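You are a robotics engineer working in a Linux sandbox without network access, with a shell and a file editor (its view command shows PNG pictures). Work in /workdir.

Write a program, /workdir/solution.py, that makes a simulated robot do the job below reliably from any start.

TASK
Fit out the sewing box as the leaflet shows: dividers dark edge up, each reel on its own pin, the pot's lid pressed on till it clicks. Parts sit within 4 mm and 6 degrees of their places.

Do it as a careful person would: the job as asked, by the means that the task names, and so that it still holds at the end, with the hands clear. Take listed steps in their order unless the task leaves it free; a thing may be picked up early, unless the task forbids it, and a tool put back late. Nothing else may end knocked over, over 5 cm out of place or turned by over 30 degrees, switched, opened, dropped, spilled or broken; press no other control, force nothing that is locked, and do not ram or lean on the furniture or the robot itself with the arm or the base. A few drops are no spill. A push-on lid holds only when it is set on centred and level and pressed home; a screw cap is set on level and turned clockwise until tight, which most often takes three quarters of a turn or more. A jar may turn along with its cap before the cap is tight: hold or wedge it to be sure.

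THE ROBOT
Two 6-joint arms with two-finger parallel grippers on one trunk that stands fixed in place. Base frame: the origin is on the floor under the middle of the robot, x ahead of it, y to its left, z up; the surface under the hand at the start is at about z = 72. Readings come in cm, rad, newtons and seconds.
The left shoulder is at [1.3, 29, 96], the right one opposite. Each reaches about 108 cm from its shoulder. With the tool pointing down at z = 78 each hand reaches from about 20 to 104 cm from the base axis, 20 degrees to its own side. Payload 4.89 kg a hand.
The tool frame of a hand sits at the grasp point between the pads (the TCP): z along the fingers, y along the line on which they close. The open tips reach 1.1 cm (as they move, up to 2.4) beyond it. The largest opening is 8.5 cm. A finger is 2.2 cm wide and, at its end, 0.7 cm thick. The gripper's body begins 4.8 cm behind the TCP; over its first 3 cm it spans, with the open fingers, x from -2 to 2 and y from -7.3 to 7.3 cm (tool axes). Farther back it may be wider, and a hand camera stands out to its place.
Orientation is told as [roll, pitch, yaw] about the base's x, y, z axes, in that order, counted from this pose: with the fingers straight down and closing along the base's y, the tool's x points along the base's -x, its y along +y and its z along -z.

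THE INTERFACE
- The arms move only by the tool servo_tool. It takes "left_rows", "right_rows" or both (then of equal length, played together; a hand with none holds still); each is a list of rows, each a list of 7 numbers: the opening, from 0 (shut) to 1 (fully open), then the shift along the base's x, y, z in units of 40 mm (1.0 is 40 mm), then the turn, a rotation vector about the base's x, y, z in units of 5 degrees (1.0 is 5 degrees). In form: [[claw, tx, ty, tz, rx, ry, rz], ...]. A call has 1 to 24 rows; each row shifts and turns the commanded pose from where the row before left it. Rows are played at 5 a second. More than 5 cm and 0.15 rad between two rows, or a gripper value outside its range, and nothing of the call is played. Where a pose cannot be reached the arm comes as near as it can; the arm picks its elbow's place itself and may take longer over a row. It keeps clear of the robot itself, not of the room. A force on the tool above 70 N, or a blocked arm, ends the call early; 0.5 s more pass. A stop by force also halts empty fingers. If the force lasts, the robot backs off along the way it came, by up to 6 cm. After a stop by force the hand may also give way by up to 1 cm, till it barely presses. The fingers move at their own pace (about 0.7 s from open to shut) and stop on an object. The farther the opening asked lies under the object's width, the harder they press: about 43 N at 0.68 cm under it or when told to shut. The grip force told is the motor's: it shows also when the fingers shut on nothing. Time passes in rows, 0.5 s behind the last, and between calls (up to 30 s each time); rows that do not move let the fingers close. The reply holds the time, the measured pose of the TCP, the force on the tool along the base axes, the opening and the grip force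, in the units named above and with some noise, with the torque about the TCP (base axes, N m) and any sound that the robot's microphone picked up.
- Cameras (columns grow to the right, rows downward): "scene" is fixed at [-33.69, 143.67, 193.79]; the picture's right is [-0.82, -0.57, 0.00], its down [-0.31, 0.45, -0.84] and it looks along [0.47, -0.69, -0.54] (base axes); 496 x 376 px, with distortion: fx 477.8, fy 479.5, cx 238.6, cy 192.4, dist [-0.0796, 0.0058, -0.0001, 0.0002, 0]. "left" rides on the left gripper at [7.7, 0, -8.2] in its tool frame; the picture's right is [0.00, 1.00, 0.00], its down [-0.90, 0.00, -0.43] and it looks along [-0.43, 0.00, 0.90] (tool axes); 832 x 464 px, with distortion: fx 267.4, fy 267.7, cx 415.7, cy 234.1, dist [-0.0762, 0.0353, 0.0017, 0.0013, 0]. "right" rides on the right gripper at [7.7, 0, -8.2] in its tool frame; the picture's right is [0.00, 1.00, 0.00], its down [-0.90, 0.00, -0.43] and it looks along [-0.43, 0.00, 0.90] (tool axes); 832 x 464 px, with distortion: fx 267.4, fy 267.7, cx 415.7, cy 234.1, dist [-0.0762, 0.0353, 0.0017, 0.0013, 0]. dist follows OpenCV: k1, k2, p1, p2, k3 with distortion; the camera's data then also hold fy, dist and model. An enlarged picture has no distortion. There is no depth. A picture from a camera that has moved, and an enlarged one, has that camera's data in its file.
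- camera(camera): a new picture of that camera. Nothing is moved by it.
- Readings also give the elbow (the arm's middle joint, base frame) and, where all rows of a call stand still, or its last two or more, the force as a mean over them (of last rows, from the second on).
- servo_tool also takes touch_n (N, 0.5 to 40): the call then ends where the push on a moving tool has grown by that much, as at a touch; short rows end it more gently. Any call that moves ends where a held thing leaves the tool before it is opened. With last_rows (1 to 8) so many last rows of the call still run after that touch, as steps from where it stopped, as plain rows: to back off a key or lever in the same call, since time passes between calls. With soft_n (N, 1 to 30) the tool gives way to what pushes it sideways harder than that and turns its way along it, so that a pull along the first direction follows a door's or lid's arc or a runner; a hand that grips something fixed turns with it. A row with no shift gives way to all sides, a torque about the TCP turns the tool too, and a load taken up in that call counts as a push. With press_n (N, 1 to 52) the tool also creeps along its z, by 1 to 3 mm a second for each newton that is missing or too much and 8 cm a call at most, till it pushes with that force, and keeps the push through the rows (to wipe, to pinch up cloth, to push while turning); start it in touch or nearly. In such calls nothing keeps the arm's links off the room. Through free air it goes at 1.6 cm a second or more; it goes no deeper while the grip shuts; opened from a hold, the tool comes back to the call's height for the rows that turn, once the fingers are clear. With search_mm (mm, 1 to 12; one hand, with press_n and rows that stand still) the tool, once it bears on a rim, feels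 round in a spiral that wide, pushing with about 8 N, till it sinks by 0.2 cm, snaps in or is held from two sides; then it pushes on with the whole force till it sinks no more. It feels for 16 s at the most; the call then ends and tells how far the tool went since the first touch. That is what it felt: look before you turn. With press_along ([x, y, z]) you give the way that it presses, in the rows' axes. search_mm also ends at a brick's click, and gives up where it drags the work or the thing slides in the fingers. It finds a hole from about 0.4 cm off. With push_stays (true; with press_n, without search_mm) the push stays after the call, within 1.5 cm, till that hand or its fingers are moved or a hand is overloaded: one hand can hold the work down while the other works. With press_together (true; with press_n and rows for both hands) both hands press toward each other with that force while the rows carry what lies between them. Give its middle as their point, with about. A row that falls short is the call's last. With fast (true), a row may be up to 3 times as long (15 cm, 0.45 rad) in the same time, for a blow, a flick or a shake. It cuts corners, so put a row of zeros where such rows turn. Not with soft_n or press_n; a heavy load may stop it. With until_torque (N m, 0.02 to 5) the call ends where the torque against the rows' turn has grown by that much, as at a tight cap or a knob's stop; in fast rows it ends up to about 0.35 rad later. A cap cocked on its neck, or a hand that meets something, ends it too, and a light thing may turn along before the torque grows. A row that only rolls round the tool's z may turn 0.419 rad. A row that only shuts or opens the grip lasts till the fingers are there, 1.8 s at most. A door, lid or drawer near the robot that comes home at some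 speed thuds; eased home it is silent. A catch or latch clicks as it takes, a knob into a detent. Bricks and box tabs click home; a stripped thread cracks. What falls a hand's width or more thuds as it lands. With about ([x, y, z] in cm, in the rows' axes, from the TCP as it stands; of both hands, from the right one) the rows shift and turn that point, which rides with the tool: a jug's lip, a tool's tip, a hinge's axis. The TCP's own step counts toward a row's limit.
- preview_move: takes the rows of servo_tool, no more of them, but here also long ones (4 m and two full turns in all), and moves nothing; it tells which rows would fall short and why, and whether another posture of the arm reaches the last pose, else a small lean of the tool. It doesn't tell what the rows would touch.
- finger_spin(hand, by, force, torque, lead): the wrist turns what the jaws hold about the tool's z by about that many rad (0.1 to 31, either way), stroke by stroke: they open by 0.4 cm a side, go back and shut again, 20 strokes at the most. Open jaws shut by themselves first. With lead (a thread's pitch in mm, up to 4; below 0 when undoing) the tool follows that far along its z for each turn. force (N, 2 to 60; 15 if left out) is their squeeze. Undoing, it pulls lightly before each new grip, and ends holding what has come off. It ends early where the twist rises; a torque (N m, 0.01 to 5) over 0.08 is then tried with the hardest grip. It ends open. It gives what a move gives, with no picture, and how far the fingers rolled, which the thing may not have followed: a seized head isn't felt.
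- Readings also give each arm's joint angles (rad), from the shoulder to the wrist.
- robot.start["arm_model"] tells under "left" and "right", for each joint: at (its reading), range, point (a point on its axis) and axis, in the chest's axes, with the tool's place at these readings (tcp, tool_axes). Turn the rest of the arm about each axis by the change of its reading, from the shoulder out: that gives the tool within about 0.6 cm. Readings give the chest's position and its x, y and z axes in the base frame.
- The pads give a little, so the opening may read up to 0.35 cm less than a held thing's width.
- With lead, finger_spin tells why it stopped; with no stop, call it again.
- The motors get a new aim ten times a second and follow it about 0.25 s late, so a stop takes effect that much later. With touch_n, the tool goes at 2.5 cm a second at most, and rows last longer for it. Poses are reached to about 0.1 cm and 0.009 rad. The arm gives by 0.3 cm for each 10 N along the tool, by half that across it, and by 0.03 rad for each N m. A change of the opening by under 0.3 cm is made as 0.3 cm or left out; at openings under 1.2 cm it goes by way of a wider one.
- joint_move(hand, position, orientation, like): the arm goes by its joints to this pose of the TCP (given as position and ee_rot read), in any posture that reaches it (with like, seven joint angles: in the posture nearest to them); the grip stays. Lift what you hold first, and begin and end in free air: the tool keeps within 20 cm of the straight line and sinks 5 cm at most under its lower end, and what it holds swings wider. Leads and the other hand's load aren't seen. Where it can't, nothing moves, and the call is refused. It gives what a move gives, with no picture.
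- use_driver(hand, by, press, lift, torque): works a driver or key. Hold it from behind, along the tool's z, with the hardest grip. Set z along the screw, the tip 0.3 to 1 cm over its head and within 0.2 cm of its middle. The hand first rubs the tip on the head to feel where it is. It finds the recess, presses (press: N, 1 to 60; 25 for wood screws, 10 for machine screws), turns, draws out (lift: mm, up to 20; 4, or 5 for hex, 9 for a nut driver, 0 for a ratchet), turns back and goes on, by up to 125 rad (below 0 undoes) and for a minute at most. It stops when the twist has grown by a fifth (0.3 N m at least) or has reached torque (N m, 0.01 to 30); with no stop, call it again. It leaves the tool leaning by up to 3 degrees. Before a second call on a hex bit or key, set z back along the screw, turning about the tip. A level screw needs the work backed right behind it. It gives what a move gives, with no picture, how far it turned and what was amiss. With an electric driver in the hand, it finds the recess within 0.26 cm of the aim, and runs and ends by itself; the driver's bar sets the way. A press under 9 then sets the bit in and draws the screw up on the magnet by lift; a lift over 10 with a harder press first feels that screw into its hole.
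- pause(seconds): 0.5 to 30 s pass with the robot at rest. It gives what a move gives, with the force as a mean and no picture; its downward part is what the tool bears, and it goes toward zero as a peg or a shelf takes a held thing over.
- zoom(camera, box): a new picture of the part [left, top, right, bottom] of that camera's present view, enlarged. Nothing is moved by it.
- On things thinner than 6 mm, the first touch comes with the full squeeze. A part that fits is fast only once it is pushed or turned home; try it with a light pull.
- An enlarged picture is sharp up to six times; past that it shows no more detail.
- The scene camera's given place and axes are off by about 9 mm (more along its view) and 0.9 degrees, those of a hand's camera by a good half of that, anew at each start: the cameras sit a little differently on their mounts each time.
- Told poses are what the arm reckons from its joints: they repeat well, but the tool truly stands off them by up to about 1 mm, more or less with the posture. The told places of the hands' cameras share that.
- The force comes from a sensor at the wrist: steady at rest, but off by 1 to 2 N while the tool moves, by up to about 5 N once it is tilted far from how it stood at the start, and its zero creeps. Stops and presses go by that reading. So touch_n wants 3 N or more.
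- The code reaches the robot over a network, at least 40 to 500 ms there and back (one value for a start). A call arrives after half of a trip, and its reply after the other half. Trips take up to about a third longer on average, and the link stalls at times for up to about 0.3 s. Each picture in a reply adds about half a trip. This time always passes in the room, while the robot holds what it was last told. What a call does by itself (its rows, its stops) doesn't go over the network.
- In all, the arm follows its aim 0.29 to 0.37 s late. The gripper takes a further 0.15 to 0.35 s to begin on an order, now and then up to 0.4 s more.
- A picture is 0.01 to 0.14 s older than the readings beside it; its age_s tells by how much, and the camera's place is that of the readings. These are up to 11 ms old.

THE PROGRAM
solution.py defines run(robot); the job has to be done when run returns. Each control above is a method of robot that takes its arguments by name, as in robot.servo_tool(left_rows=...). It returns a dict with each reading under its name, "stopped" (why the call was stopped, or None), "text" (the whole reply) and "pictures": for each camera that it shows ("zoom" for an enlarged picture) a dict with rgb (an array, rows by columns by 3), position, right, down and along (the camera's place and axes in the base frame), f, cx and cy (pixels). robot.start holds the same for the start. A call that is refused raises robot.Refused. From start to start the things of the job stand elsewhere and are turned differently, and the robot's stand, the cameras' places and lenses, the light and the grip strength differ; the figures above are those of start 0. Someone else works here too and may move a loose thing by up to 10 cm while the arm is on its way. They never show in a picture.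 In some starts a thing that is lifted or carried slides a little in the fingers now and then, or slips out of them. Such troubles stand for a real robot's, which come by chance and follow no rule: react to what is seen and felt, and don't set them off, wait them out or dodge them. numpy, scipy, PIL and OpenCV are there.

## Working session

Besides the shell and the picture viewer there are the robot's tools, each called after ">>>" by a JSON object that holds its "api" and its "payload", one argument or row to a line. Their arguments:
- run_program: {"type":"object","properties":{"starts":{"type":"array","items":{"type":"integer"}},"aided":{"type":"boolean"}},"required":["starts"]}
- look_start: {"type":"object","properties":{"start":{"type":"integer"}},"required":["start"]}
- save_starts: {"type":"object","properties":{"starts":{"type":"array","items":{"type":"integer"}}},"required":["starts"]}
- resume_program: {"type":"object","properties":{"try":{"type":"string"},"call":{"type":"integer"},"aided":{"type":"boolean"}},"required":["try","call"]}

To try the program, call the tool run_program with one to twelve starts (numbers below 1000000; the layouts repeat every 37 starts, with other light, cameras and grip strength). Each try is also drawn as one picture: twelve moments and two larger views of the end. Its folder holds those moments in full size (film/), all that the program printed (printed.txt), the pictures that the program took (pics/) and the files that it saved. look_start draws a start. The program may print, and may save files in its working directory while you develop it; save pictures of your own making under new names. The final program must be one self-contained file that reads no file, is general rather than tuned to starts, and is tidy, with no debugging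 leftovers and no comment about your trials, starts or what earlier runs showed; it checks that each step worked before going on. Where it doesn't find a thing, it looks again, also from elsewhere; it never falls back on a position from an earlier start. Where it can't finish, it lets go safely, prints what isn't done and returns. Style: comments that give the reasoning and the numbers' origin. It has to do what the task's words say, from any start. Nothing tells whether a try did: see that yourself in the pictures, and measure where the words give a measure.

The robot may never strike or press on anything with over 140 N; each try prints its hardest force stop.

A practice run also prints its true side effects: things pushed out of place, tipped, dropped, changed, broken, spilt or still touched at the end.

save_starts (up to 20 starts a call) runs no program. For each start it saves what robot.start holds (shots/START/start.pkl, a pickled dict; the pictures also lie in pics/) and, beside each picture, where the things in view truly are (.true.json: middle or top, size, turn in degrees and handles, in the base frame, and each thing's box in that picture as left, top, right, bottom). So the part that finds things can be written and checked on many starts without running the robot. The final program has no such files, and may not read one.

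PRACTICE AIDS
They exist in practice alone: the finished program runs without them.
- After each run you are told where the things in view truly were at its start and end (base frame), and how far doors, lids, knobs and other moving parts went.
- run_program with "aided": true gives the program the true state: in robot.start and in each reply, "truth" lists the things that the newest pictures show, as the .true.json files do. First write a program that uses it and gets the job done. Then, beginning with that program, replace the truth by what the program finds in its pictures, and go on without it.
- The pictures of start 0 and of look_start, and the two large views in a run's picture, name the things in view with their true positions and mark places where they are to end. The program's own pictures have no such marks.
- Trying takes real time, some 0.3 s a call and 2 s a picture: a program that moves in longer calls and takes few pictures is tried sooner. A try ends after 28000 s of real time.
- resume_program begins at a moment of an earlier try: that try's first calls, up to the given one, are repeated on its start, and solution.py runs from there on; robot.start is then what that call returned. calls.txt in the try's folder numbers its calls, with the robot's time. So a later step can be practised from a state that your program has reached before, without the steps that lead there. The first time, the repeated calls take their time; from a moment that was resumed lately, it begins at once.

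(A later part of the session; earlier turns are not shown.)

View /workdir/pics/a.png

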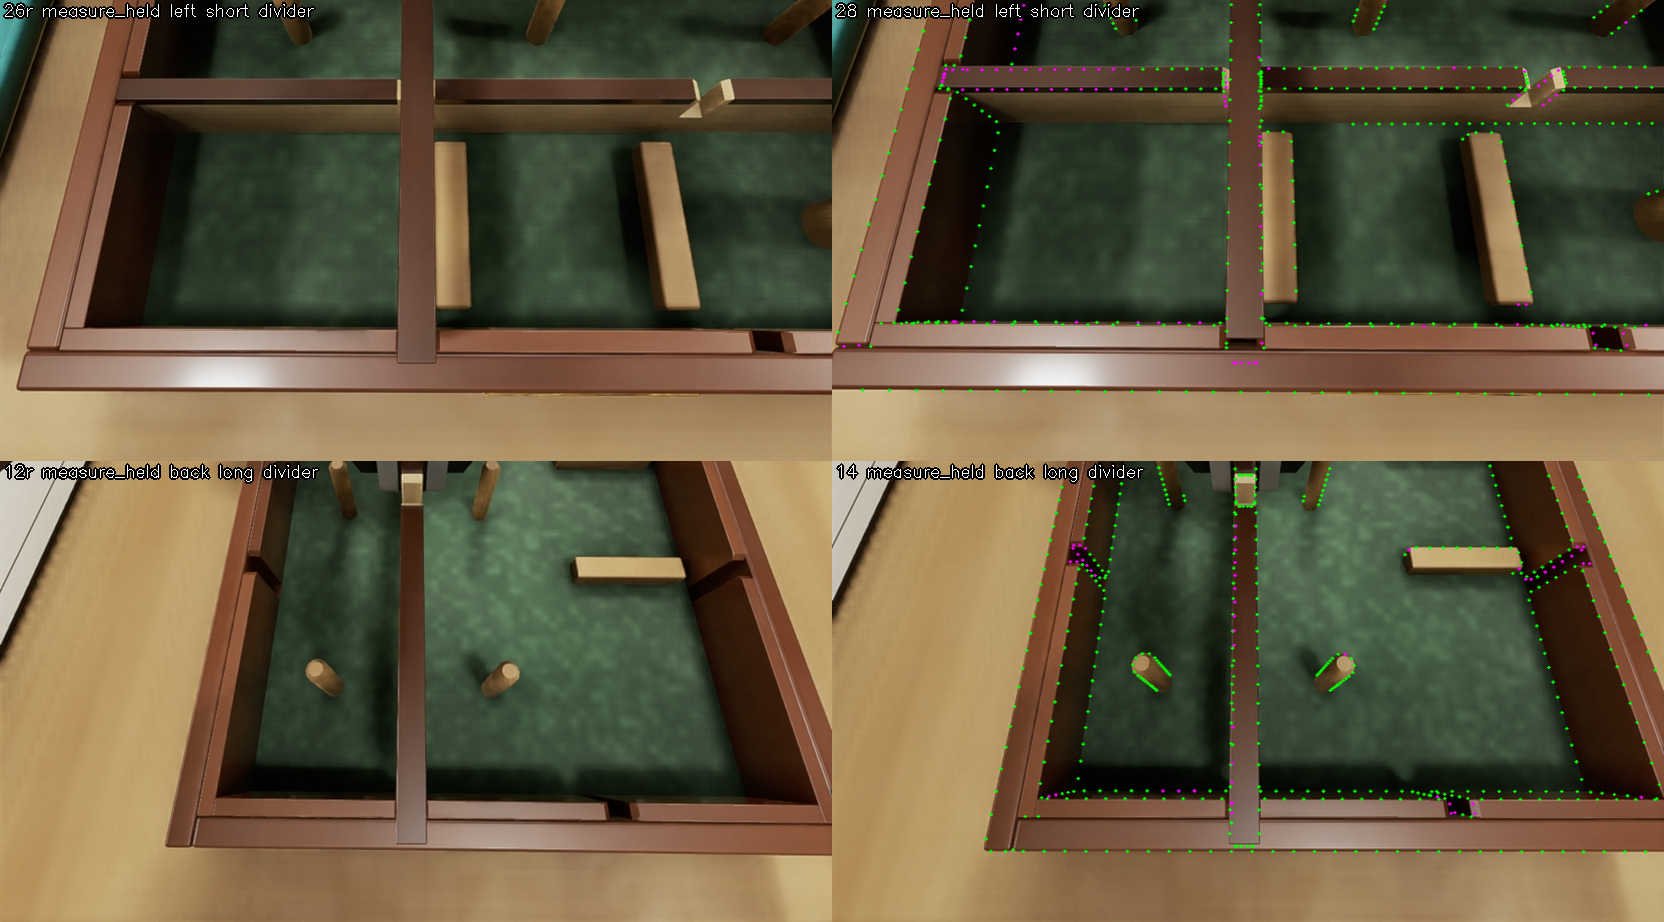

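```bash
cd /workdir && cat build.sh && wc -l src/*.py && cat src/a_geo.py src/b_shapes.py src/c_models.py
```

```text
#!/bin/sh
cd /workdir
if [ "$1" = final ]; then cat src/[a-k]_*.py > solution.py; else cat src/[a-k]_*.py src/z_shim.py > solution.py; fi
python -m py_compile solution.py && wc -l solution.py
   66 src/a_geo.py
  154 src/b_shapes.py
  114 src/c_models.py
  158 src/d_view.py
  147 src/e_find.py
  126 src/f_hand.py
  460 src/g_job.py
   93 src/proto.py
   73 src/proto_hand.py
   31 src/study.py
   70 src/z_shim.py
 1492 total
import itertools
from dataclasses import dataclass, field
from functools import cached_property

import cv2
import numpy as np
from scipy.optimize import least_squares
from scipy.spatial import ConvexHull
from scipy.spatial.transform import Rotation

UP = np.array([0.0, 0.0, 1.0])
rad = np.radians


def pose(shift=(0, 0, 0), turn=(0, 0, 0)):
    """A 4x4 pose from a shift and a rotation vector."""
    T = np.eye(4)
    T[:3, :3] = cv2.Rodrigues(np.asarray(turn, float))[0]
    T[:3, 3] = shift
    return T


def inverse(T):
    return np.linalg.inv(T)


def apply(T, points):
    return np.asarray(points, float) @ T[:3, :3].T + T[:3, 3]


def shifted(T, shift):
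    return pose(shift) @ T


def turned(T, about, turn):
    return pose(about, turn) @ pose(-about) @ T


def at_height(T, z):
    return shifted(T, UP * (z - T[2, 3]))


def turn_between(A, B):
    """The rotation vector, in base axes, that turns pose A into pose B."""
    return Rotation.from_matrix(B[:3, :3] @ A[:3, :3].T).as_rotvec()


def yaw_of(T):
    return np.arctan2(T[1, 0], T[0, 0])


def wrap(angle, period=2 * np.pi):
    return (angle + period / 2) % period - period / 2


def norm(v):
    return np.linalg.norm(v, axis=-1)


def tool_pose(point, heading, lean=0.0):
    """Fingers down, the camera facing `heading`, the tips swung that way by `lean`."""
    return pose(point, UP * heading) @ pose(turn=(0, np.pi - lean, 0))


def heading_of(T):
    return np.arctan2(-T[0, 1], T[1, 1])


# --------------------------------------------------------------------------- shapes

class Solid:
    """A convex piece of a thing: its bounding planes and samples along its edges.

    A row of `edges` is: point (3), tangent (3), the normals of the two faces that meet
    there (3 + 3; zero on the flank of a round piece), the rounding radius, a weight and
    whether the edge shows as a crease too, and not only in outline.
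    """

    def __init__(self, planes, edges, corners, clear=False, bevel=0.0):
        self.planes = np.array(planes, float)
        self.edges = np.array(edges, float).reshape(-1, 15)
        self.corners = np.array(corners, float)
        self.clear = clear
        self.graze = 0.03 + 0.3 * bevel  # a sight line may cut this deep into the sharp-edged hull

    def depth(self, points):
        """How far points lie inside; negative outside."""
        return (self.planes[:, 3] - points @ self.planes[:, :3].T).min(axis=-1)

    def hides(self, eye, points):
        """Whether the sight line to each point passes through."""
        room = self.planes[:, 3] - self.graze - self.planes[:, :3] @ eye
        rate = (points - eye) @ self.planes[:, :3].T + 1e-12
        t = room / rate
        return np.where(rate < 0, t, 0).max(axis=1, initial=0) < np.where(rate > 0, t, 1).min(axis=1, initial=1)


def along(low, high, step=0.35):
    """Evenly spread samples that keep off the two ends."""
    n = max(2, int(round(abs(high - low) / step)))
    return low + (np.arange(n) + 0.5) / n * (high - low)


def block(xs, ys, zs, weight=1.0, bevel=0.0, creases=False, step=0.35, foot=1.0):
    """A cuboid. `foot` weighs its lower edges, which shadows blur."""
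    limits = np.sort([xs, ys, zs], axis=1).astype(float)
    axes = np.eye(3)
    faces = [(k, sign * axes[k], limits[k, end]) for k in range(3) for end, sign in enumerate((-1, 1))]
    edges = []
    for (i, n1, a), (j, n2, b) in itertools.combinations(faces, 2):
        w = weight * (foot if n2[2] < 0 else 1)
        if i != j and w:
            k = 3 - i - j
            corner = a * axes[i] + b * axes[j] - bevel * (n1 + n2)
            edges += [[*(corner + s * axes[k]), *np.cross(n1, n2), *n1, *n2, bevel, w, creases]
                      for s in along(*limits[k], step)]
    return Solid([[*n, n[k] * a] for k, n, a in faces], edges, list(itertools.product(*limits)), bevel=bevel)


def round_piece(radii, zs, at=(0, 0), weight=1.0, rims=(1, 1), creases=False, clear=False):
    """A cylinder, or with two radii a cone's stump, along z. `rims` weighs its two circles."""
    radii = np.broadcast_to(radii, 2).astype(float)
    ends = np.array([[*at, z] for z in zs], float)
    slope = (radii[0] - radii[1]) / (zs[1] - zs[0])
    spokes = [np.array([np.cos(a), np.sin(a), 0]) for a in along(0, 2 * np.pi, min(0.6, 0.3 / radii.max()))]
    sides = [(s + slope * UP) / np.hypot(1, slope) for s in spokes]
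    inscribed = np.cos(np.pi / len(spokes))
    planes = [[*n, n @ (ends[0] + radii[0] * inscribed * s)] for s, n in zip(spokes, sides)]
    planes += [[0, 0, -1, -zs[0]], [0, 0, 1, zs[1]]]
    edges = [[*(end + r * s), *np.cross(UP, s), *n, *cap, 0, w, creases]
             for end, r, cap, w in zip(ends, radii, (-UP, UP), rims) if w for s, n in zip(spokes, sides)]
    edges += [[*at, z, *(way * UP), *np.zeros(6), np.interp(z, zs, radii), weight, 0]
              for z in along(*zs) for way in (-1, 1) if weight]
    return Solid(planes, edges, [end + r * s for end, r in zip(ends, radii) for s in spokes], clear)


def lump(points):
    """The hull of some points: it hides and obstructs, but has no sharp edges."""
    return Solid(ConvexHull(points).equations * [1, 1, 1, -1], [], points)


def marking(points, tangents, facing, weight):
    """Edges drawn on a face; they fill no space."""
    edges = [[*p, *t, *facing, *facing, 0, weight, True] for p, t in zip(points, tangents)]
    return Solid([[0, 0, 0, -1e3]], edges, points, clear=True)


def circle(radius, z, step=0.3):
    angles = along(0, 2 * np.pi, min(0.6, step / radius))
    return np.c_[radius * np.cos(angles), radius * np.sin(angles), np.full(len(angles), z)]


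def line(start, end, count):
    return np.linspace(start, end, count)


def loop(points, weight=1.0):
    tangents = np.roll(points, -1, axis=0) - np.roll(points, 1, axis=0)
    return marking(points, tangents / norm(tangents)[:, None], UP, weight)


class Shape:
    """A rigid thing made of solids, with its origin in the middle of its foot."""

    def __init__(self, *solids):
        self.solids = solids
        self.corners = np.vstack([s.corners for s in solids])
        self.middle = (self.corners.min(axis=0) + self.corners.max(axis=0)) / 2
        self.radius = norm(self.corners - self.middle).max()
        self.edges = np.vstack([s.edges for s in solids])
        # Where a face runs on flush into the next solid, no edge is seen.
        n1, n2 = self.edges[:, 6:9], self.edges[:, 9:12]
        sharp = self.edges[:, :3] + self.edges[:, 12:13] * (n1 + n2)
        self.flush = [(self.depth(sharp + 0.1 * b - 0.03 * a) > 0) & (self.depth(sharp + 0.1 * b + 0.03 * a) < 0)
                      for a, b in ((n1, n2), (n2, n1))]

    @cached_property
    def filling(self):
        """Points spread through the inside."""
        ranges = [along(low, high, 0.7) for low, high in zip(self.corners.min(axis=0), self.corners.max(axis=0))]
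        points = np.array(list(itertools.product(*ranges)))
        return points[self.depth(points) > 0.1]

    def depth(self, points):
        return np.max([s.depth(points) for s in self.solids], axis=0)

    def hides(self, T, eye, points):
        back = inverse(T)
        eye, points = apply(back, eye), apply(back, points)
        rays = (points - eye) / norm(points - eye)[:, None]
        near = np.flatnonzero(norm(np.cross(rays, self.middle - eye)) < self.radius)
        hidden = np.zeros(len(points), bool)
        for solid in self.solids:
            if len(near) and not solid.clear:
                hidden[near] |= solid.hides(eye, points[near])
        return hidden

    def outline(self, T, eye):
        """Points, tangents, weights and numbers of the edge samples that face the eye."""
        e = self.edges
        ray = apply(inverse(T), eye) - e[:, :3]
        n1, n2, radius = e[:, 6:9], e[:, 9:12], e[:, 12]
        front1, front2 = (ray * n1).sum(axis=1) > 0, (ray * n2).sum(axis=1) > 0
        flank = ~n1.any(axis=1)
        seen = flank | (front1 != front2) | (front1 & (e[:, 14] > 0))
        seen &= ~(front1 & self.flush[0] | front2 & self.flush[1])
        # On a rounded edge the outline lies where the sight line grazes it.
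        side = np.cross(ray, e[:, 3:6])
        distance = norm(side)[:, None] + 1e-9
        seen &= distance[:, 0] - radius > 0.1 * norm(ray)  # an edge seen end-on has no direction
        sine = np.minimum(radius[:, None] / distance, 1)
        toward = np.cross(e[:, 3:6], side)
        side *= np.where((side * (n1 + n2)).sum(axis=1) < 0, -1, 1)[:, None]
        points = e[:, :3] + sine * (np.sqrt(1 - sine ** 2) * side + sine * toward)
        return apply(T, points[seen]), e[seen, 3:6] @ T[:3, :3].T, e[seen, 13], np.flatnonzero(seen)


def overlaps(shape, T, others):
    points = apply(T, shape.filling)
    return any(other.depth(apply(inverse(X), points)).max() > 0 for other, X in others)


# --------------------------------------------------------------------------- the kit
# Sizes are in cm, as measured on the parts. The box's axes: x to the right, y to the back.

TABLE = 72.0  # nominal; each hand measures it anew on the box
TRAY_FLOOR = 0.5
FLOOR, RIM, PIN_TOP, PEG_TOP = 1.0, 3.8, 4.4, 5.4
PITCH_X, PITCH_Y = 7.0, 5.4  # from one compartment to the next
TELLING = 3.0  # the weight of a divider's ends, which tell a long one from a short one


@dataclass(eq=False)
class Kind:
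    """What a sort of thing looks like and how it is held."""
    shape: Shape
    paint: list  # (colour, points on the surface, the share of them that should show it)
    period: float = 0.0  # the turn about z after which it is the same again; 0 if it is round
    width: float = 0.0  # between the pads
    clear: float = 0.0  # the fingertips stay this far over its foot, to clear what stands round its place
    grip_x: float = 0.0  # where along its length it is held
    entry: float = RIM  # the height over the table at which its foot first meets its place

    @property
    def height(self):
        return self.shape.corners[:, 2].max()


def box_kind():
    solids = [block((-11.2, 11.2), (-8.8, 8.8), (0, FLOOR), weight=0)]
    for s in (-1, 1):
        # Walls, a rail for the pot, and the lining that is cut by the dividers' grooves.
        solids += [block((-11.3, 11.3), (s * 8.2, s * 8.9), (0, RIM), 0.4, 0.1, step=0.5, foot=0),
                   block((s * 10.6, s * 11.3), (-8.2, 8.2), (0, RIM), 0.4, 0.1, step=0.5, foot=0),
                   block((s * 2.28, s * 3.08), (-7.38, -3.4), (FLOOR, 1.85), 0.5, 0.1, step=0.5, foot=0)]
        solids += [block(xs, (s * 7.8, s * 8.2), (FLOOR, RIM), 0.6, creases=True, step=0.5)
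                   for xs in ((-10.6, -3.79), (-3.21, 3.21), (3.79, 10.6))]
        solids += [block((s * 10.2, s * 10.6), ys, (FLOOR, RIM), 0.6, creases=True, step=0.5)
                   for ys in ((-7.8, -2.99), (-2.41, 2.41), (2.99, 7.8))]
    posts = [(x, y, 0.32, PIN_TOP) for x in (-1, 0, 1) for y in (0, 1)] + [(1, -1, 0.6, PEG_TOP)]
    for x, y, radius, top in posts:
        at = (x * PITCH_X, y * PITCH_Y)
        solids += [round_piece(radius, (FLOOR, top - 0.25), at, rims=(0, 1)),
                   round_piece((radius, radius - 0.1), (top - 0.25, top), at, weight=0, rims=(0, 1))]
    corners = np.array([(-10.7, -8.3, RIM), (10.7, -8.3, RIM), (10.7, 8.3, RIM), (-10.7, 8.3, RIM)])
    rim = np.vstack([line(a, b, 8) for a, b in zip(corners, np.roll(corners, 1, axis=0))])
    return Kind(Shape(*solids), [("dark wood", rim, 0.6), ("felt", circle(3.5, FLOOR, 1.5), 0.6)], 2 * np.pi)


def divider_kind(half, notch, notches_up):
    ys, top = (-0.25, 0.25), RIM - FLOOR
    cut = 0.44 if notches_up else 0.29  # a notch flares at its mouth
    cut_up, whole = [(-half, -notch - cut), (cut - notch, notch - cut), (notch + cut, half)], [(-half, half)]
    upper, lower = (cut_up, whole) if notches_up else (whole, cut_up)
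    solids = [block(xs, ys, (top / 2, top), creases=True, foot=0) for xs in upper]
    solids += [block(xs, ys, (0, top / 2), 0.3) for xs in lower]
    # Only the few cross edges fix it lengthwise, so they are sampled densely.
    solids += [marking(line((x, -0.15, top), (x, 0.15, top), 4), [(0, 1, 0)] * 4, UP, TELLING if abs(x) == half else 1)
               for x in np.ravel(upper)]
    paint = [("dark wood", line((s * 0.5, 0, top), (s * (half - 0.3), 0, top), 10), 0.4) for s in (-1, 1)]
    # Held this far off its middle, one end lies right under the camera and can be measured.
    return Kind(Shape(*solids), paint, np.pi, width=0.5, clear=1.1, grip_x=min(0, 9.0 - half))


def reel_kind(colour):
    shape = Shape(round_piece(1.46, (4.1, 4.4), weight=0, rims=(0, 1), creases=True),
                  round_piece(1.42, (0.3, 4.1), weight=0.6, rims=(0, 0)),
                  round_piece(1.46, (0, 0.3), weight=0, rims=(0.6, 0)),
                  loop(circle(1.3, 4.42)), loop(circle(0.38, 4.42)))
    paint = [(colour, circle(0.85, 4.42, 0.7), 0.9), (colour + " thread", circle(1.45, 3.0, 0.8), 0.5)]
    return Kind(shape, paint, width=2.9, clear=2.4, entry=PIN_TOP)


def cushion_kind():
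    def oval(scale, z, step):
        spokes = circle(1, 0, step)
        return np.sign(spokes) * abs(spokes) ** 0.65 * [2.1 * scale, 2.9 * scale, 0] + z * UP

    dome = np.vstack([oval(scale, z, 0.4) for scale, z in ((1, 4.0), (0.93, 4.7), (0.7, 5.3), (0.3, 5.6))])
    shape = Shape(block((-2.3, 2.3), (-3.1, 3.1), (0, 4), bevel=0.15, foot=0.6), lump(dome), loop(oval(1, 4.02, 0.15), 0.5))
    return Kind(shape, [("pink", oval(0.6, 5.45, 0.5), 0.8)], np.pi, width=6.2, clear=2.95)


BOX = box_kind()
LONG = divider_kind(10.55, PITCH_X / 2, notches_up=True)
SHORT = divider_kind(8.15, PITCH_Y / 2, notches_up=False)
CUSHION = cushion_kind()
BUTTONS = np.vstack([circle(r, 1.8, 0.5) for r in (0.7, 1.3)])
POT = Kind(Shape(round_piece(2.16, (0, 4.03), rims=(0.7, 1), clear=True), loop(circle(1.81, 4.2), 0.7)),
           [("blue", BUTTONS, 0.05), ("red", BUTTONS, 0.08)], width=4.3, clear=2.95)
THIMBLE = Kind(Shape(round_piece((0.91, 0.84), (0, 1.72)),
                     round_piece((0.84, 0.66), (1.72, 2.2), weight=0, rims=(0, 1), creases=True)),
               [("brass", np.vstack([circle(0.4, 2.2), circle(0.78, 1.95), circle(0.88, 1.0)]), 0.4)], width=1.8, clear=0.5, entry=PEG_TOP)
LID = Kind(Shape(round_piece((2.41, 2.45), (0, 0.95), weight=0, rims=(0.3, 0)),
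                 round_piece((2.45, 2.38), (0.95, 1.1), weight=0, rims=(0, 1), creases=True)),
           [("red", np.vstack([circle(0.3, 1.1), circle(1.9, 1.1, 1)]), 0.9)], width=4.85, clear=0.2, entry=FLOOR + 4.2)


def tip_reach(opening):
    """How far the fingertips stand beyond the TCP: the fingers swing on an arc as they open."""
    return np.interp(opening, [0, 1.7, 2.9, 4.25, 5.1, 6.45, 8.52], [2.42, 2.44, 2.38, 2.23, 2.08, 1.8, 1.09])


def gripper_shape(opening, margin=0.0):
    """Pads, their holders, the linkage and the body, in the tool frame."""
    y, tip, m = opening / 2, tip_reach(opening), margin
    solids = [block((-3.2, 3.2), (-7.3, 7.3), (-7, -5.5), weight=0)]
    for s in (-1, 1):
        solids += [block((-1.1 - m, 1.1 + m), (s * (y - m / 3), s * (y + 0.7 + m)), (tip - 3.8, tip + m), weight=0),
                   block((-0.8 - m, 0.8 + m), (s * y, s * (y + 1.4 + m)), (tip - 3.8, tip - 0.2 + m), weight=0),
                   block((-1.4 - m, 1.4 + m), (s * (y - m / 3), s * (y + 2.1 + m)), (-6, tip - 3.3 + m), weight=0)]
        solids += [block((-2 - m, 2 + m), (s * min(y, 1.2 + k), s * (min(y + out, 7.3) + m)), (-6, tip - back + m), weight=0)
                   for k, out, back in ((4, 3.8, 4.0), (3, 5.0, 5.0), (1.5, 7.3, 6.0))]
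    return Shape(*solids)
```

```bash
cd /workdir && cat src/d_view.py src/e_find.py
```

```text
# --------------------------------------------------------------------------- pictures

def told_camera(picture):
    T = np.eye(4)
    T[:3] = np.array([picture[k] for k in ("right", "down", "along", "position")]).T
    return T


class View:
    """One enlarged (so undistorted) picture, with the camera's corrected pose."""

    def __init__(self, picture, correction, gains, tool, opening):
        self.image = cv2.GaussianBlur((picture["rgb"] * gains).astype(np.float32), (0, 0), 0.9)
        self.size = np.array(self.image.shape[1::-1])
        self.focal, self.centre = picture["f"], np.array([picture["cx"], picture["cy"]])
        self.told = told_camera(picture)
        self.camera = self.told @ correction
        self.tool = tool
        self.gripper = gripper_shape(opening, margin=0.15)
        # Most of a picture is plain surface, so its median contrast is that of the grain.
        rows = self.image[::8]
        self.grain = np.median(norm(rows[:, 2:] - rows[:, :-2]) / (rows[:, 1:-1].mean(axis=2) + 60))

    @property
    def eye(self):
        return self.camera[:3, 3]

    def local(self, points):
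        return (points - self.eye) @ self.camera[:3, :3]

    def project(self, points):
        q = self.local(points)
        return self.focal * q[..., :2] / np.maximum(q[..., 2:], 0.1) + self.centre

    def shows(self, points, things=()):
        """Whether points are in the picture and hidden neither by the gripper nor by `things`."""
        pixels = self.project(points)
        seen = ((pixels > 4) & (pixels < self.size - 5)).all(axis=1)
        for shape, T in [(self.gripper, self.tool), *things]:
            seen[seen] = ~shape.hides(T, self.eye, points[seen])
        return seen

    def sample(self, pixels, image=None):
        image = self.image if image is None else image
        return cv2.remap(image, pixels.astype(np.float32), None, cv2.INTER_LINEAR, borderMode=cv2.BORDER_REPLICATE)

    def colours(self, points, things):
        """The colours of those points that are in sight."""
        return self.sample(self.project(points)[None])[0][self.shows(points, things)]

    def edges_of(self, shape, T, others):
        """The edge samples in sight: points, directions in the picture, weights."""
        points, tangents, weights, index = shape.outline(T, self.eye)
        seen = self.shows(points, [(shape, T), *others])
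        points = points[seen]
        ways = self.project(points + 0.01 * tangents[seen]) - self.project(points)
        return points, ways / norm(ways)[:, None], weights[seen], index[seen]

    def match(self, shape, T, others, reach):
        """Finds the picture's edge within `reach` cm of each sample.

        Returns the samples, the normals of the planes through the eye and the edges found,
        the samples' distances from these planes (cm; infinite without an edge) and weights.
        """
        points, ways, weights, index = self.edges_of(shape, T, others)
        if not len(points):
            return points, points, weights, weights, index
        pixels, across = self.project(points), ways[:, ::-1] * [1, -1]
        span = np.maximum(reach * self.focal / self.local(points)[:, 2], 2.0)
        n = int(min(span.max(), 60)) + 3
        lines = pixels[:, None] + np.arange(-n, n + 1)[:, None] * across[:, None]
        colours = sum(self.sample(lines + k * ways[:, None]) for k in (-2, 0, 2)) / 3
        slope = norm(colours[:, 2:] - colours[:, :-2])
        left, mid, right = slope[:, :-2], slope[:, 1:-1], slope[:, 2:]
        contrast = mid / (colours[:, 2:-2].mean(axis=2) + 60)
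        offsets = np.arange(2 - n, n - 1) / span[:, None]
        peaks = (mid >= left) & (mid > right) & (abs(offsets) <= 1) & (contrast > 0.02 + 1.7 * self.grain)
        merit = peaks * np.sqrt(np.minimum(contrast, 0.5)) * np.exp(-1.5 * offsets ** 2)
        best = np.arange(len(points)), merit.argmax(axis=1)
        fraction = (left[best] - right[best]) / np.minimum(2 * (left[best] + right[best]) - 4 * mid[best], -1e-6)
        found = pixels + (best[1] + 2 - n + np.clip(fraction, -1, 1))[:, None] * across
        normals = np.c_[across, ((self.centre - found) * across).sum(axis=1) / self.focal] @ self.camera[:3, :3].T
        normals /= norm(normals)[:, None]
        misses = np.where(merit[best] > 0, ((points - self.eye) * normals).sum(axis=1), np.inf)
        return points, normals, misses, weights, index


def fit(views, shape, start, slack, others=(), reaches=(0.15, 0.1, 0.07, 0.07)):
    """Moves a shape till its edges lie on those in the pictures (robust Gauss-Newton).

    `slack` is how far it may plausibly be from `start`: shifts and turns in its own axes.
    Returns the pose and the share of the expected edges that were found in place.
    """
    slack, pivot = np.asarray(slack, float), pose(shape.middle)
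    state, T, share = np.zeros(6), start, 0.0
    for reach in reaches:
        rows = []
        for view in views:
            points, normals, misses, weights, _ = view.match(shape, T, others, reach)
            normals = normals @ T[:3, :3]
            # An edge is located to half a pixel, and the shapes are true to 0.15 mm.
            noise = np.hypot(0.015, 0.5 * view.local(points)[:, 2] / view.focal)
            rows.append(np.c_[normals, np.cross(apply(inverse(T @ pivot), points), normals), misses, weights, noise])
        rows = np.vstack(rows)
        J, misses, weights, noise = rows[:, :6], np.minimum(rows[:, 6], 1e3), rows[:, 7], rows[:, 8]
        if (misses < 1e3).sum() < 8:
            return T, 0.0
        step = np.zeros(6)
        for scale in (reach, reach / 2, reach / 4, reach / 4):
            w = weights / (4 * noise ** 2) / (1 + ((misses + J @ step) / np.maximum(scale, 1.5 * noise)) ** 2) ** 2
            step = -np.linalg.solve(J.T @ (J * w[:, None]) + np.diag(slack ** -2), J.T @ (w * misses) + state / slack ** 2)
        state += step
        T = start @ pivot @ pose(state[:3], state[3:]) @ inverse(pivot)
        found = abs(misses + J @ step) < 2 * noise
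        share = weights[found].sum() / weights.sum()
        if (weights == TELLING).any():
            share *= (1 + found[weights == TELLING].mean()) / 2
    return T, share


def slopes_of(image, blur):
    """Colour gradients along columns and rows, relative to the brightness so that shade does not matter."""
    soft = cv2.GaussianBlur(image, (0, 0), blur)
    scale = np.float32(np.hypot(blur, 1.2)) / (soft.mean(axis=2, keepdims=True) + 60)
    return [np.gradient(soft, axis=k) * scale for k in (1, 0)]


def edge_merit(slopes, ways):
    """0 to 1: how clearly an edge runs along `ways`. Saturates, so that a few strong edges do not win."""
    across = norm(slopes[0] * ways[..., 1:] - slopes[1] * ways[..., :1])
    lengthwise = norm(slopes[0] * ways[..., :1] + slopes[1] * ways[..., 1:])
    return across / (across + lengthwise + 0.06)


def slide(views, shape, starts, shifts, others=()):
    """Tries each start pose at each of the shifts; returns the pose with most edge under its outline."""
    scores, totals = np.zeros((len(starts), len(shifts))), np.full((len(starts), 1), 5.0)
    for view in views:
        distance = max(view.local(apply(starts[0], shape.middle))[2], 8)
        slopes = slopes_of(view.image, max(0.8, 0.06 * view.focal / distance))
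        for k, T in enumerate(starts):
            points, ways, weights, _ = view.edges_of(shape, T, others)
            if len(points):
                some = slice(None, None, 1 + len(points) // 300 * 2)
                pixels = view.project(points[some] + shifts[:, None])
                scores[k] += edge_merit([view.sample(pixels, s) for s in slopes], np.float32(ways[some])) @ weights[some]
                totals[k] += weights[some].sum()
    # Among equals the least shift wins.
    start, shift = np.unravel_index((scores / totals - 0.005 * norm(shifts)).argmax(), scores.shape)
    return shifted(starts[start], shifts[shift])


def grid(reach, step, axes=np.eye(3)[:2]):
    """Shifts along the given axes, up to `reach` either way."""
    ranges = [np.arange(-int(r / step), int(r / step) + 1) * step for r in np.broadcast_to(reach, len(axes))]
    return np.stack(np.meshgrid(*ranges), axis=-1).reshape(-1, len(axes)) @ np.asarray(axes)


# --------------------------------------------------------------------------- finding things

# Hue range in degrees and least saturation, after the colour cast has been taken out.
COLOURS = {
    "red": (-5, 12, 0.4), "red thread": (-8, 12, 0.45),
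    "orange": (20, 39, 0.5), "orange thread": (14, 28, 0.6),
    "yellow": (43, 62, 0.35), "yellow thread": (35, 55, 0.55),
    "green": (85, 150, 0.2), "green thread": (70, 150, 0.3),
    "blue": (190, 235, 0.2), "blue thread": (190, 235, 0.15),
    "purple": (255, 325, 0.15), "purple thread": (255, 350, 0.15),
    "pink": (-28, -4, 0.25), "brass": (38, 56, 0.48), "dark wood": (0, 25, 0.12), "felt": (65, 150, 0.12),
}
TABLE_TINT = np.array([1.0, 0.79, 0.52])  # the oak top, which serves as the grey card
# A part in plain sight scores 0.7 to 1; clutter seldom reaches 0.5.
SEEN, SURE = 0.55, 0.8


def colour_match(image, colour):
    """0 to 1 for each pixel; the borders of a class are soft, 5 degrees and 0.1 wide."""
    low, high, least = COLOURS[colour]
    hue, saturation, value = cv2.split(cv2.cvtColor(image, cv2.COLOR_RGB2HSV))
    outside = abs(wrap(hue - (low + high) / 2, 360)) - (high - low) / 2
    return np.clip(1 - outside / 5, 0, 1) * np.clip(1 + (saturation - least) / 0.1, 0, 1) * (value > 25)


def paint_match(views, kind, T, others):
    """0 to 1: whether the thing's colours are where they should be."""
    scores = []
    for colour, points, share in kind.paint:
        found = np.vstack([view.colours(apply(T, points), [(kind.shape, T), *others]) for view in views])
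        if len(found) > 2:
            scores.append(min(1, colour_match(found[None], colour).mean() / share))
    return (np.mean(scores) + min(scores)) / 2 if scores else 0.0


def scan(view, kind, rest, reach):
    """Yields the likeliest poses within `reach` of the pose `rest`, at any turn about the vertical.

    The picture is redrawn as seen from above, at the height of the thing's top. There the top's
    outline and colours are the same everywhere, so all places can be scored at once.
    """
    shape, middle = kind.shape, apply(rest, kind.shape.middle)
    above = middle + 100 * UP
    points, tangents, weights, _ = shape.outline(rest, above)
    seen = ~shape.hides(rest, above, points)
    middle[2] = np.percentile(points[seen, 2], 70)
    seen = np.flatnonzero(seen & (abs(points[:, 2] - middle[2]) < 0.7))
    seen = seen[::1 + len(seen) // 160 * 2]
    paint = [(colour, apply(rest, p), share) for colour, p, share in kind.paint]
    paint = [(colour, p[~shape.hides(rest, above, p)], share) for colour, p, share in paint]
    paint = [entry for entry in paint if len(entry[1]) > 2]

    cell = max(0.1, shape.radius / 60, reach / 150)
    inner, border = int(reach / cell), int(1.5 * shape.radius / cell) + 2
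    side = 2 * inner + 1
    steps = np.arange(-inner - border, inner + border + 1) * cell
    ground = np.stack([*np.meshgrid(middle[0] + steps, middle[1] + steps), np.zeros((len(steps),) * 2)], axis=-1)
    soft = cv2.GaussianBlur(view.image, (0, 0), 0.4 * cell * view.focal / norm(middle - view.eye))

    def from_above(height):
        pixels = view.project(ground + height * UP)
        return view.sample(np.clip(pixels, 0, view.size), soft), ((pixels > 2) & (pixels < view.size - 3)).all(axis=2)

    plan, inside = from_above(middle[2])
    slopes = slopes_of(plan, 0.6)
    edges = [cv2.dilate(edge_merit(slopes, np.float32([np.cos(a), np.sin(a)])) * inside, np.ones((3, 3)))
             for a in np.arange(12) * np.pi / 12]
    colours = {}
    for colour, spots, _ in paint:
        plan, inside = from_above(spots[:, 2].mean())
        colours[colour] = np.float32(colour_match(plan, colour) * inside)

    def gather(maps, spots, weights, turn):
        total = np.zeros((side, side), np.float32)
        offsets = np.rint(apply(turn, spots - middle)[:, :2] / cell).astype(int) + border
        for values, (x, y), weight in zip(maps, offsets, weights / weights.sum()):
            cv2.scaleAdd(values[y:y + side, x:x + side], weight, total, total)
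        return total

    period = kind.period if rest[2, 2] > 0.9 else 2 * np.pi
    best, best_turn = np.zeros((side, side), np.float32), np.zeros((side, side))
    for angle in np.arange(0, period + 1e-6, 2 * cell / shape.radius):
        turn = pose(turn=UP * angle)
        bins = np.rint((np.arctan2(tangents[seen, 1], tangents[seen, 0]) + angle) * 12 / np.pi).astype(int) % 12
        score = gather([edges[k] for k in bins], points[seen], weights[seen], turn)
        for colour, spots, share in paint:
            score *= 0.3 + 0.7 * np.minimum(gather(itertools.repeat(colours[colour]), spots, np.ones(len(spots)), turn) / share, 1)
        best_turn[score > best] = angle
        best = np.maximum(best, score)
    for _ in range(60):
        y, x = np.unravel_index(best.argmax(), best.shape)
        if best[y, x] < 0.1:
            return
        cv2.circle(best, (int(x), int(y)), int(max(1.2, shape.radius / 5) / cell), 0, -1)
        yield shifted(turned(rest, middle, UP * best_turn[y, x]), ((x - inner) * cell, (y - inner) * cell, 0))


def track(views, kind, T, others, reach=0.6, depth=0.0):
    """Measures a thing that rests within `reach` of pose T, and within `depth` of it along the sight line.

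    Returns how well it was recognised (0 to 1) and its pose.
    """
    shape = kind.shape
    middle = apply(T, shape.middle)
    ray = (views[0].eye - middle) / norm(views[0].eye - middle)
    turns = (0, -1, 1, -2, 2) if kind.period or abs(T[2, 2]) < 0.9 else (0,)
    starts = [turned(T, middle, UP * k * 0.15 / shape.radius) for k in turns]
    T = slide(views, shape, starts, grid((reach, reach, depth / 2), 0.12, [(1, 0, 0), (0, 1, 0), 2 * ray]), others)
    vertical = abs(T[2, :3])
    T, share = fit(views, shape, T, np.r_[0.3 - vertical * (0 if depth else 0.25), 0.002 + 0.05 * vertical], others)
    return share * paint_match(views, kind, T, others), T


def locate(views, kind, rest, reach, others=(), depth=1.0, count=4):
    """All sightings of a kind near the pose `rest`, as (quality, pose), the best first.

    A candidate from one picture is slid along its sight line till it suits the other pictures too.
    That gives its height, and rules out the parts that are only printed on the leaflet.
    """
    found = []
    for k, view in enumerate(views):
        fresh = (T for T in scan(view, kind, rest, reach)
                 if not overlaps(kind.shape, T, [*others, *((kind.shape, X) for quality, X in found if quality > SURE)]))
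        for T in itertools.islice(fresh, count):
            # From above the box is the same both ways round, but for its pins.
            found += [track(views[k:] + views[:k], kind, T @ pose(turn=UP * turn), others, 0.5, depth)
                      for turn in ((0, np.pi) if kind is BOX else (0,))]
    return sorted(found, key=lambda sighting: -sighting[0])


def fit_held(view, kind, T, levelled):
    """Measures a part in the fingers. It can slide along the pads, and swing about the line on which they close."""
    shape, (x, y, z) = kind.shape, view.tool[:3, :3].T
    slack = [0.3, 0.1, 0.005 if levelled else 0.3, 0.003, 0.001 if levelled else 0.003, 0.01]
    best, share = fit([view], shape, slide([view], shape, [T], grid(0.25, 0.05, [x, y])), slack)
    if not levelled:
        T = shifted(T, y * (y @ (best - T)[:3, 3]))
        pads = apply(view.tool, UP * (tip_reach(kind.width) - 0.8))
        # The more it would have had to move, the better the match has to be.
        for swings, gain in (([0], 0.03), (range(-7, 8), 0.08)):
            starts = [turned(T, pads, y * k * 0.2 / shape.radius) for k in swings]
            moved = fit([view], shape, slide([view], shape, starts, grid(1.5, 0.07, [x, z])), slack)
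            if moved[1] > share + gain:
                best, share = moved
    return best, share
```

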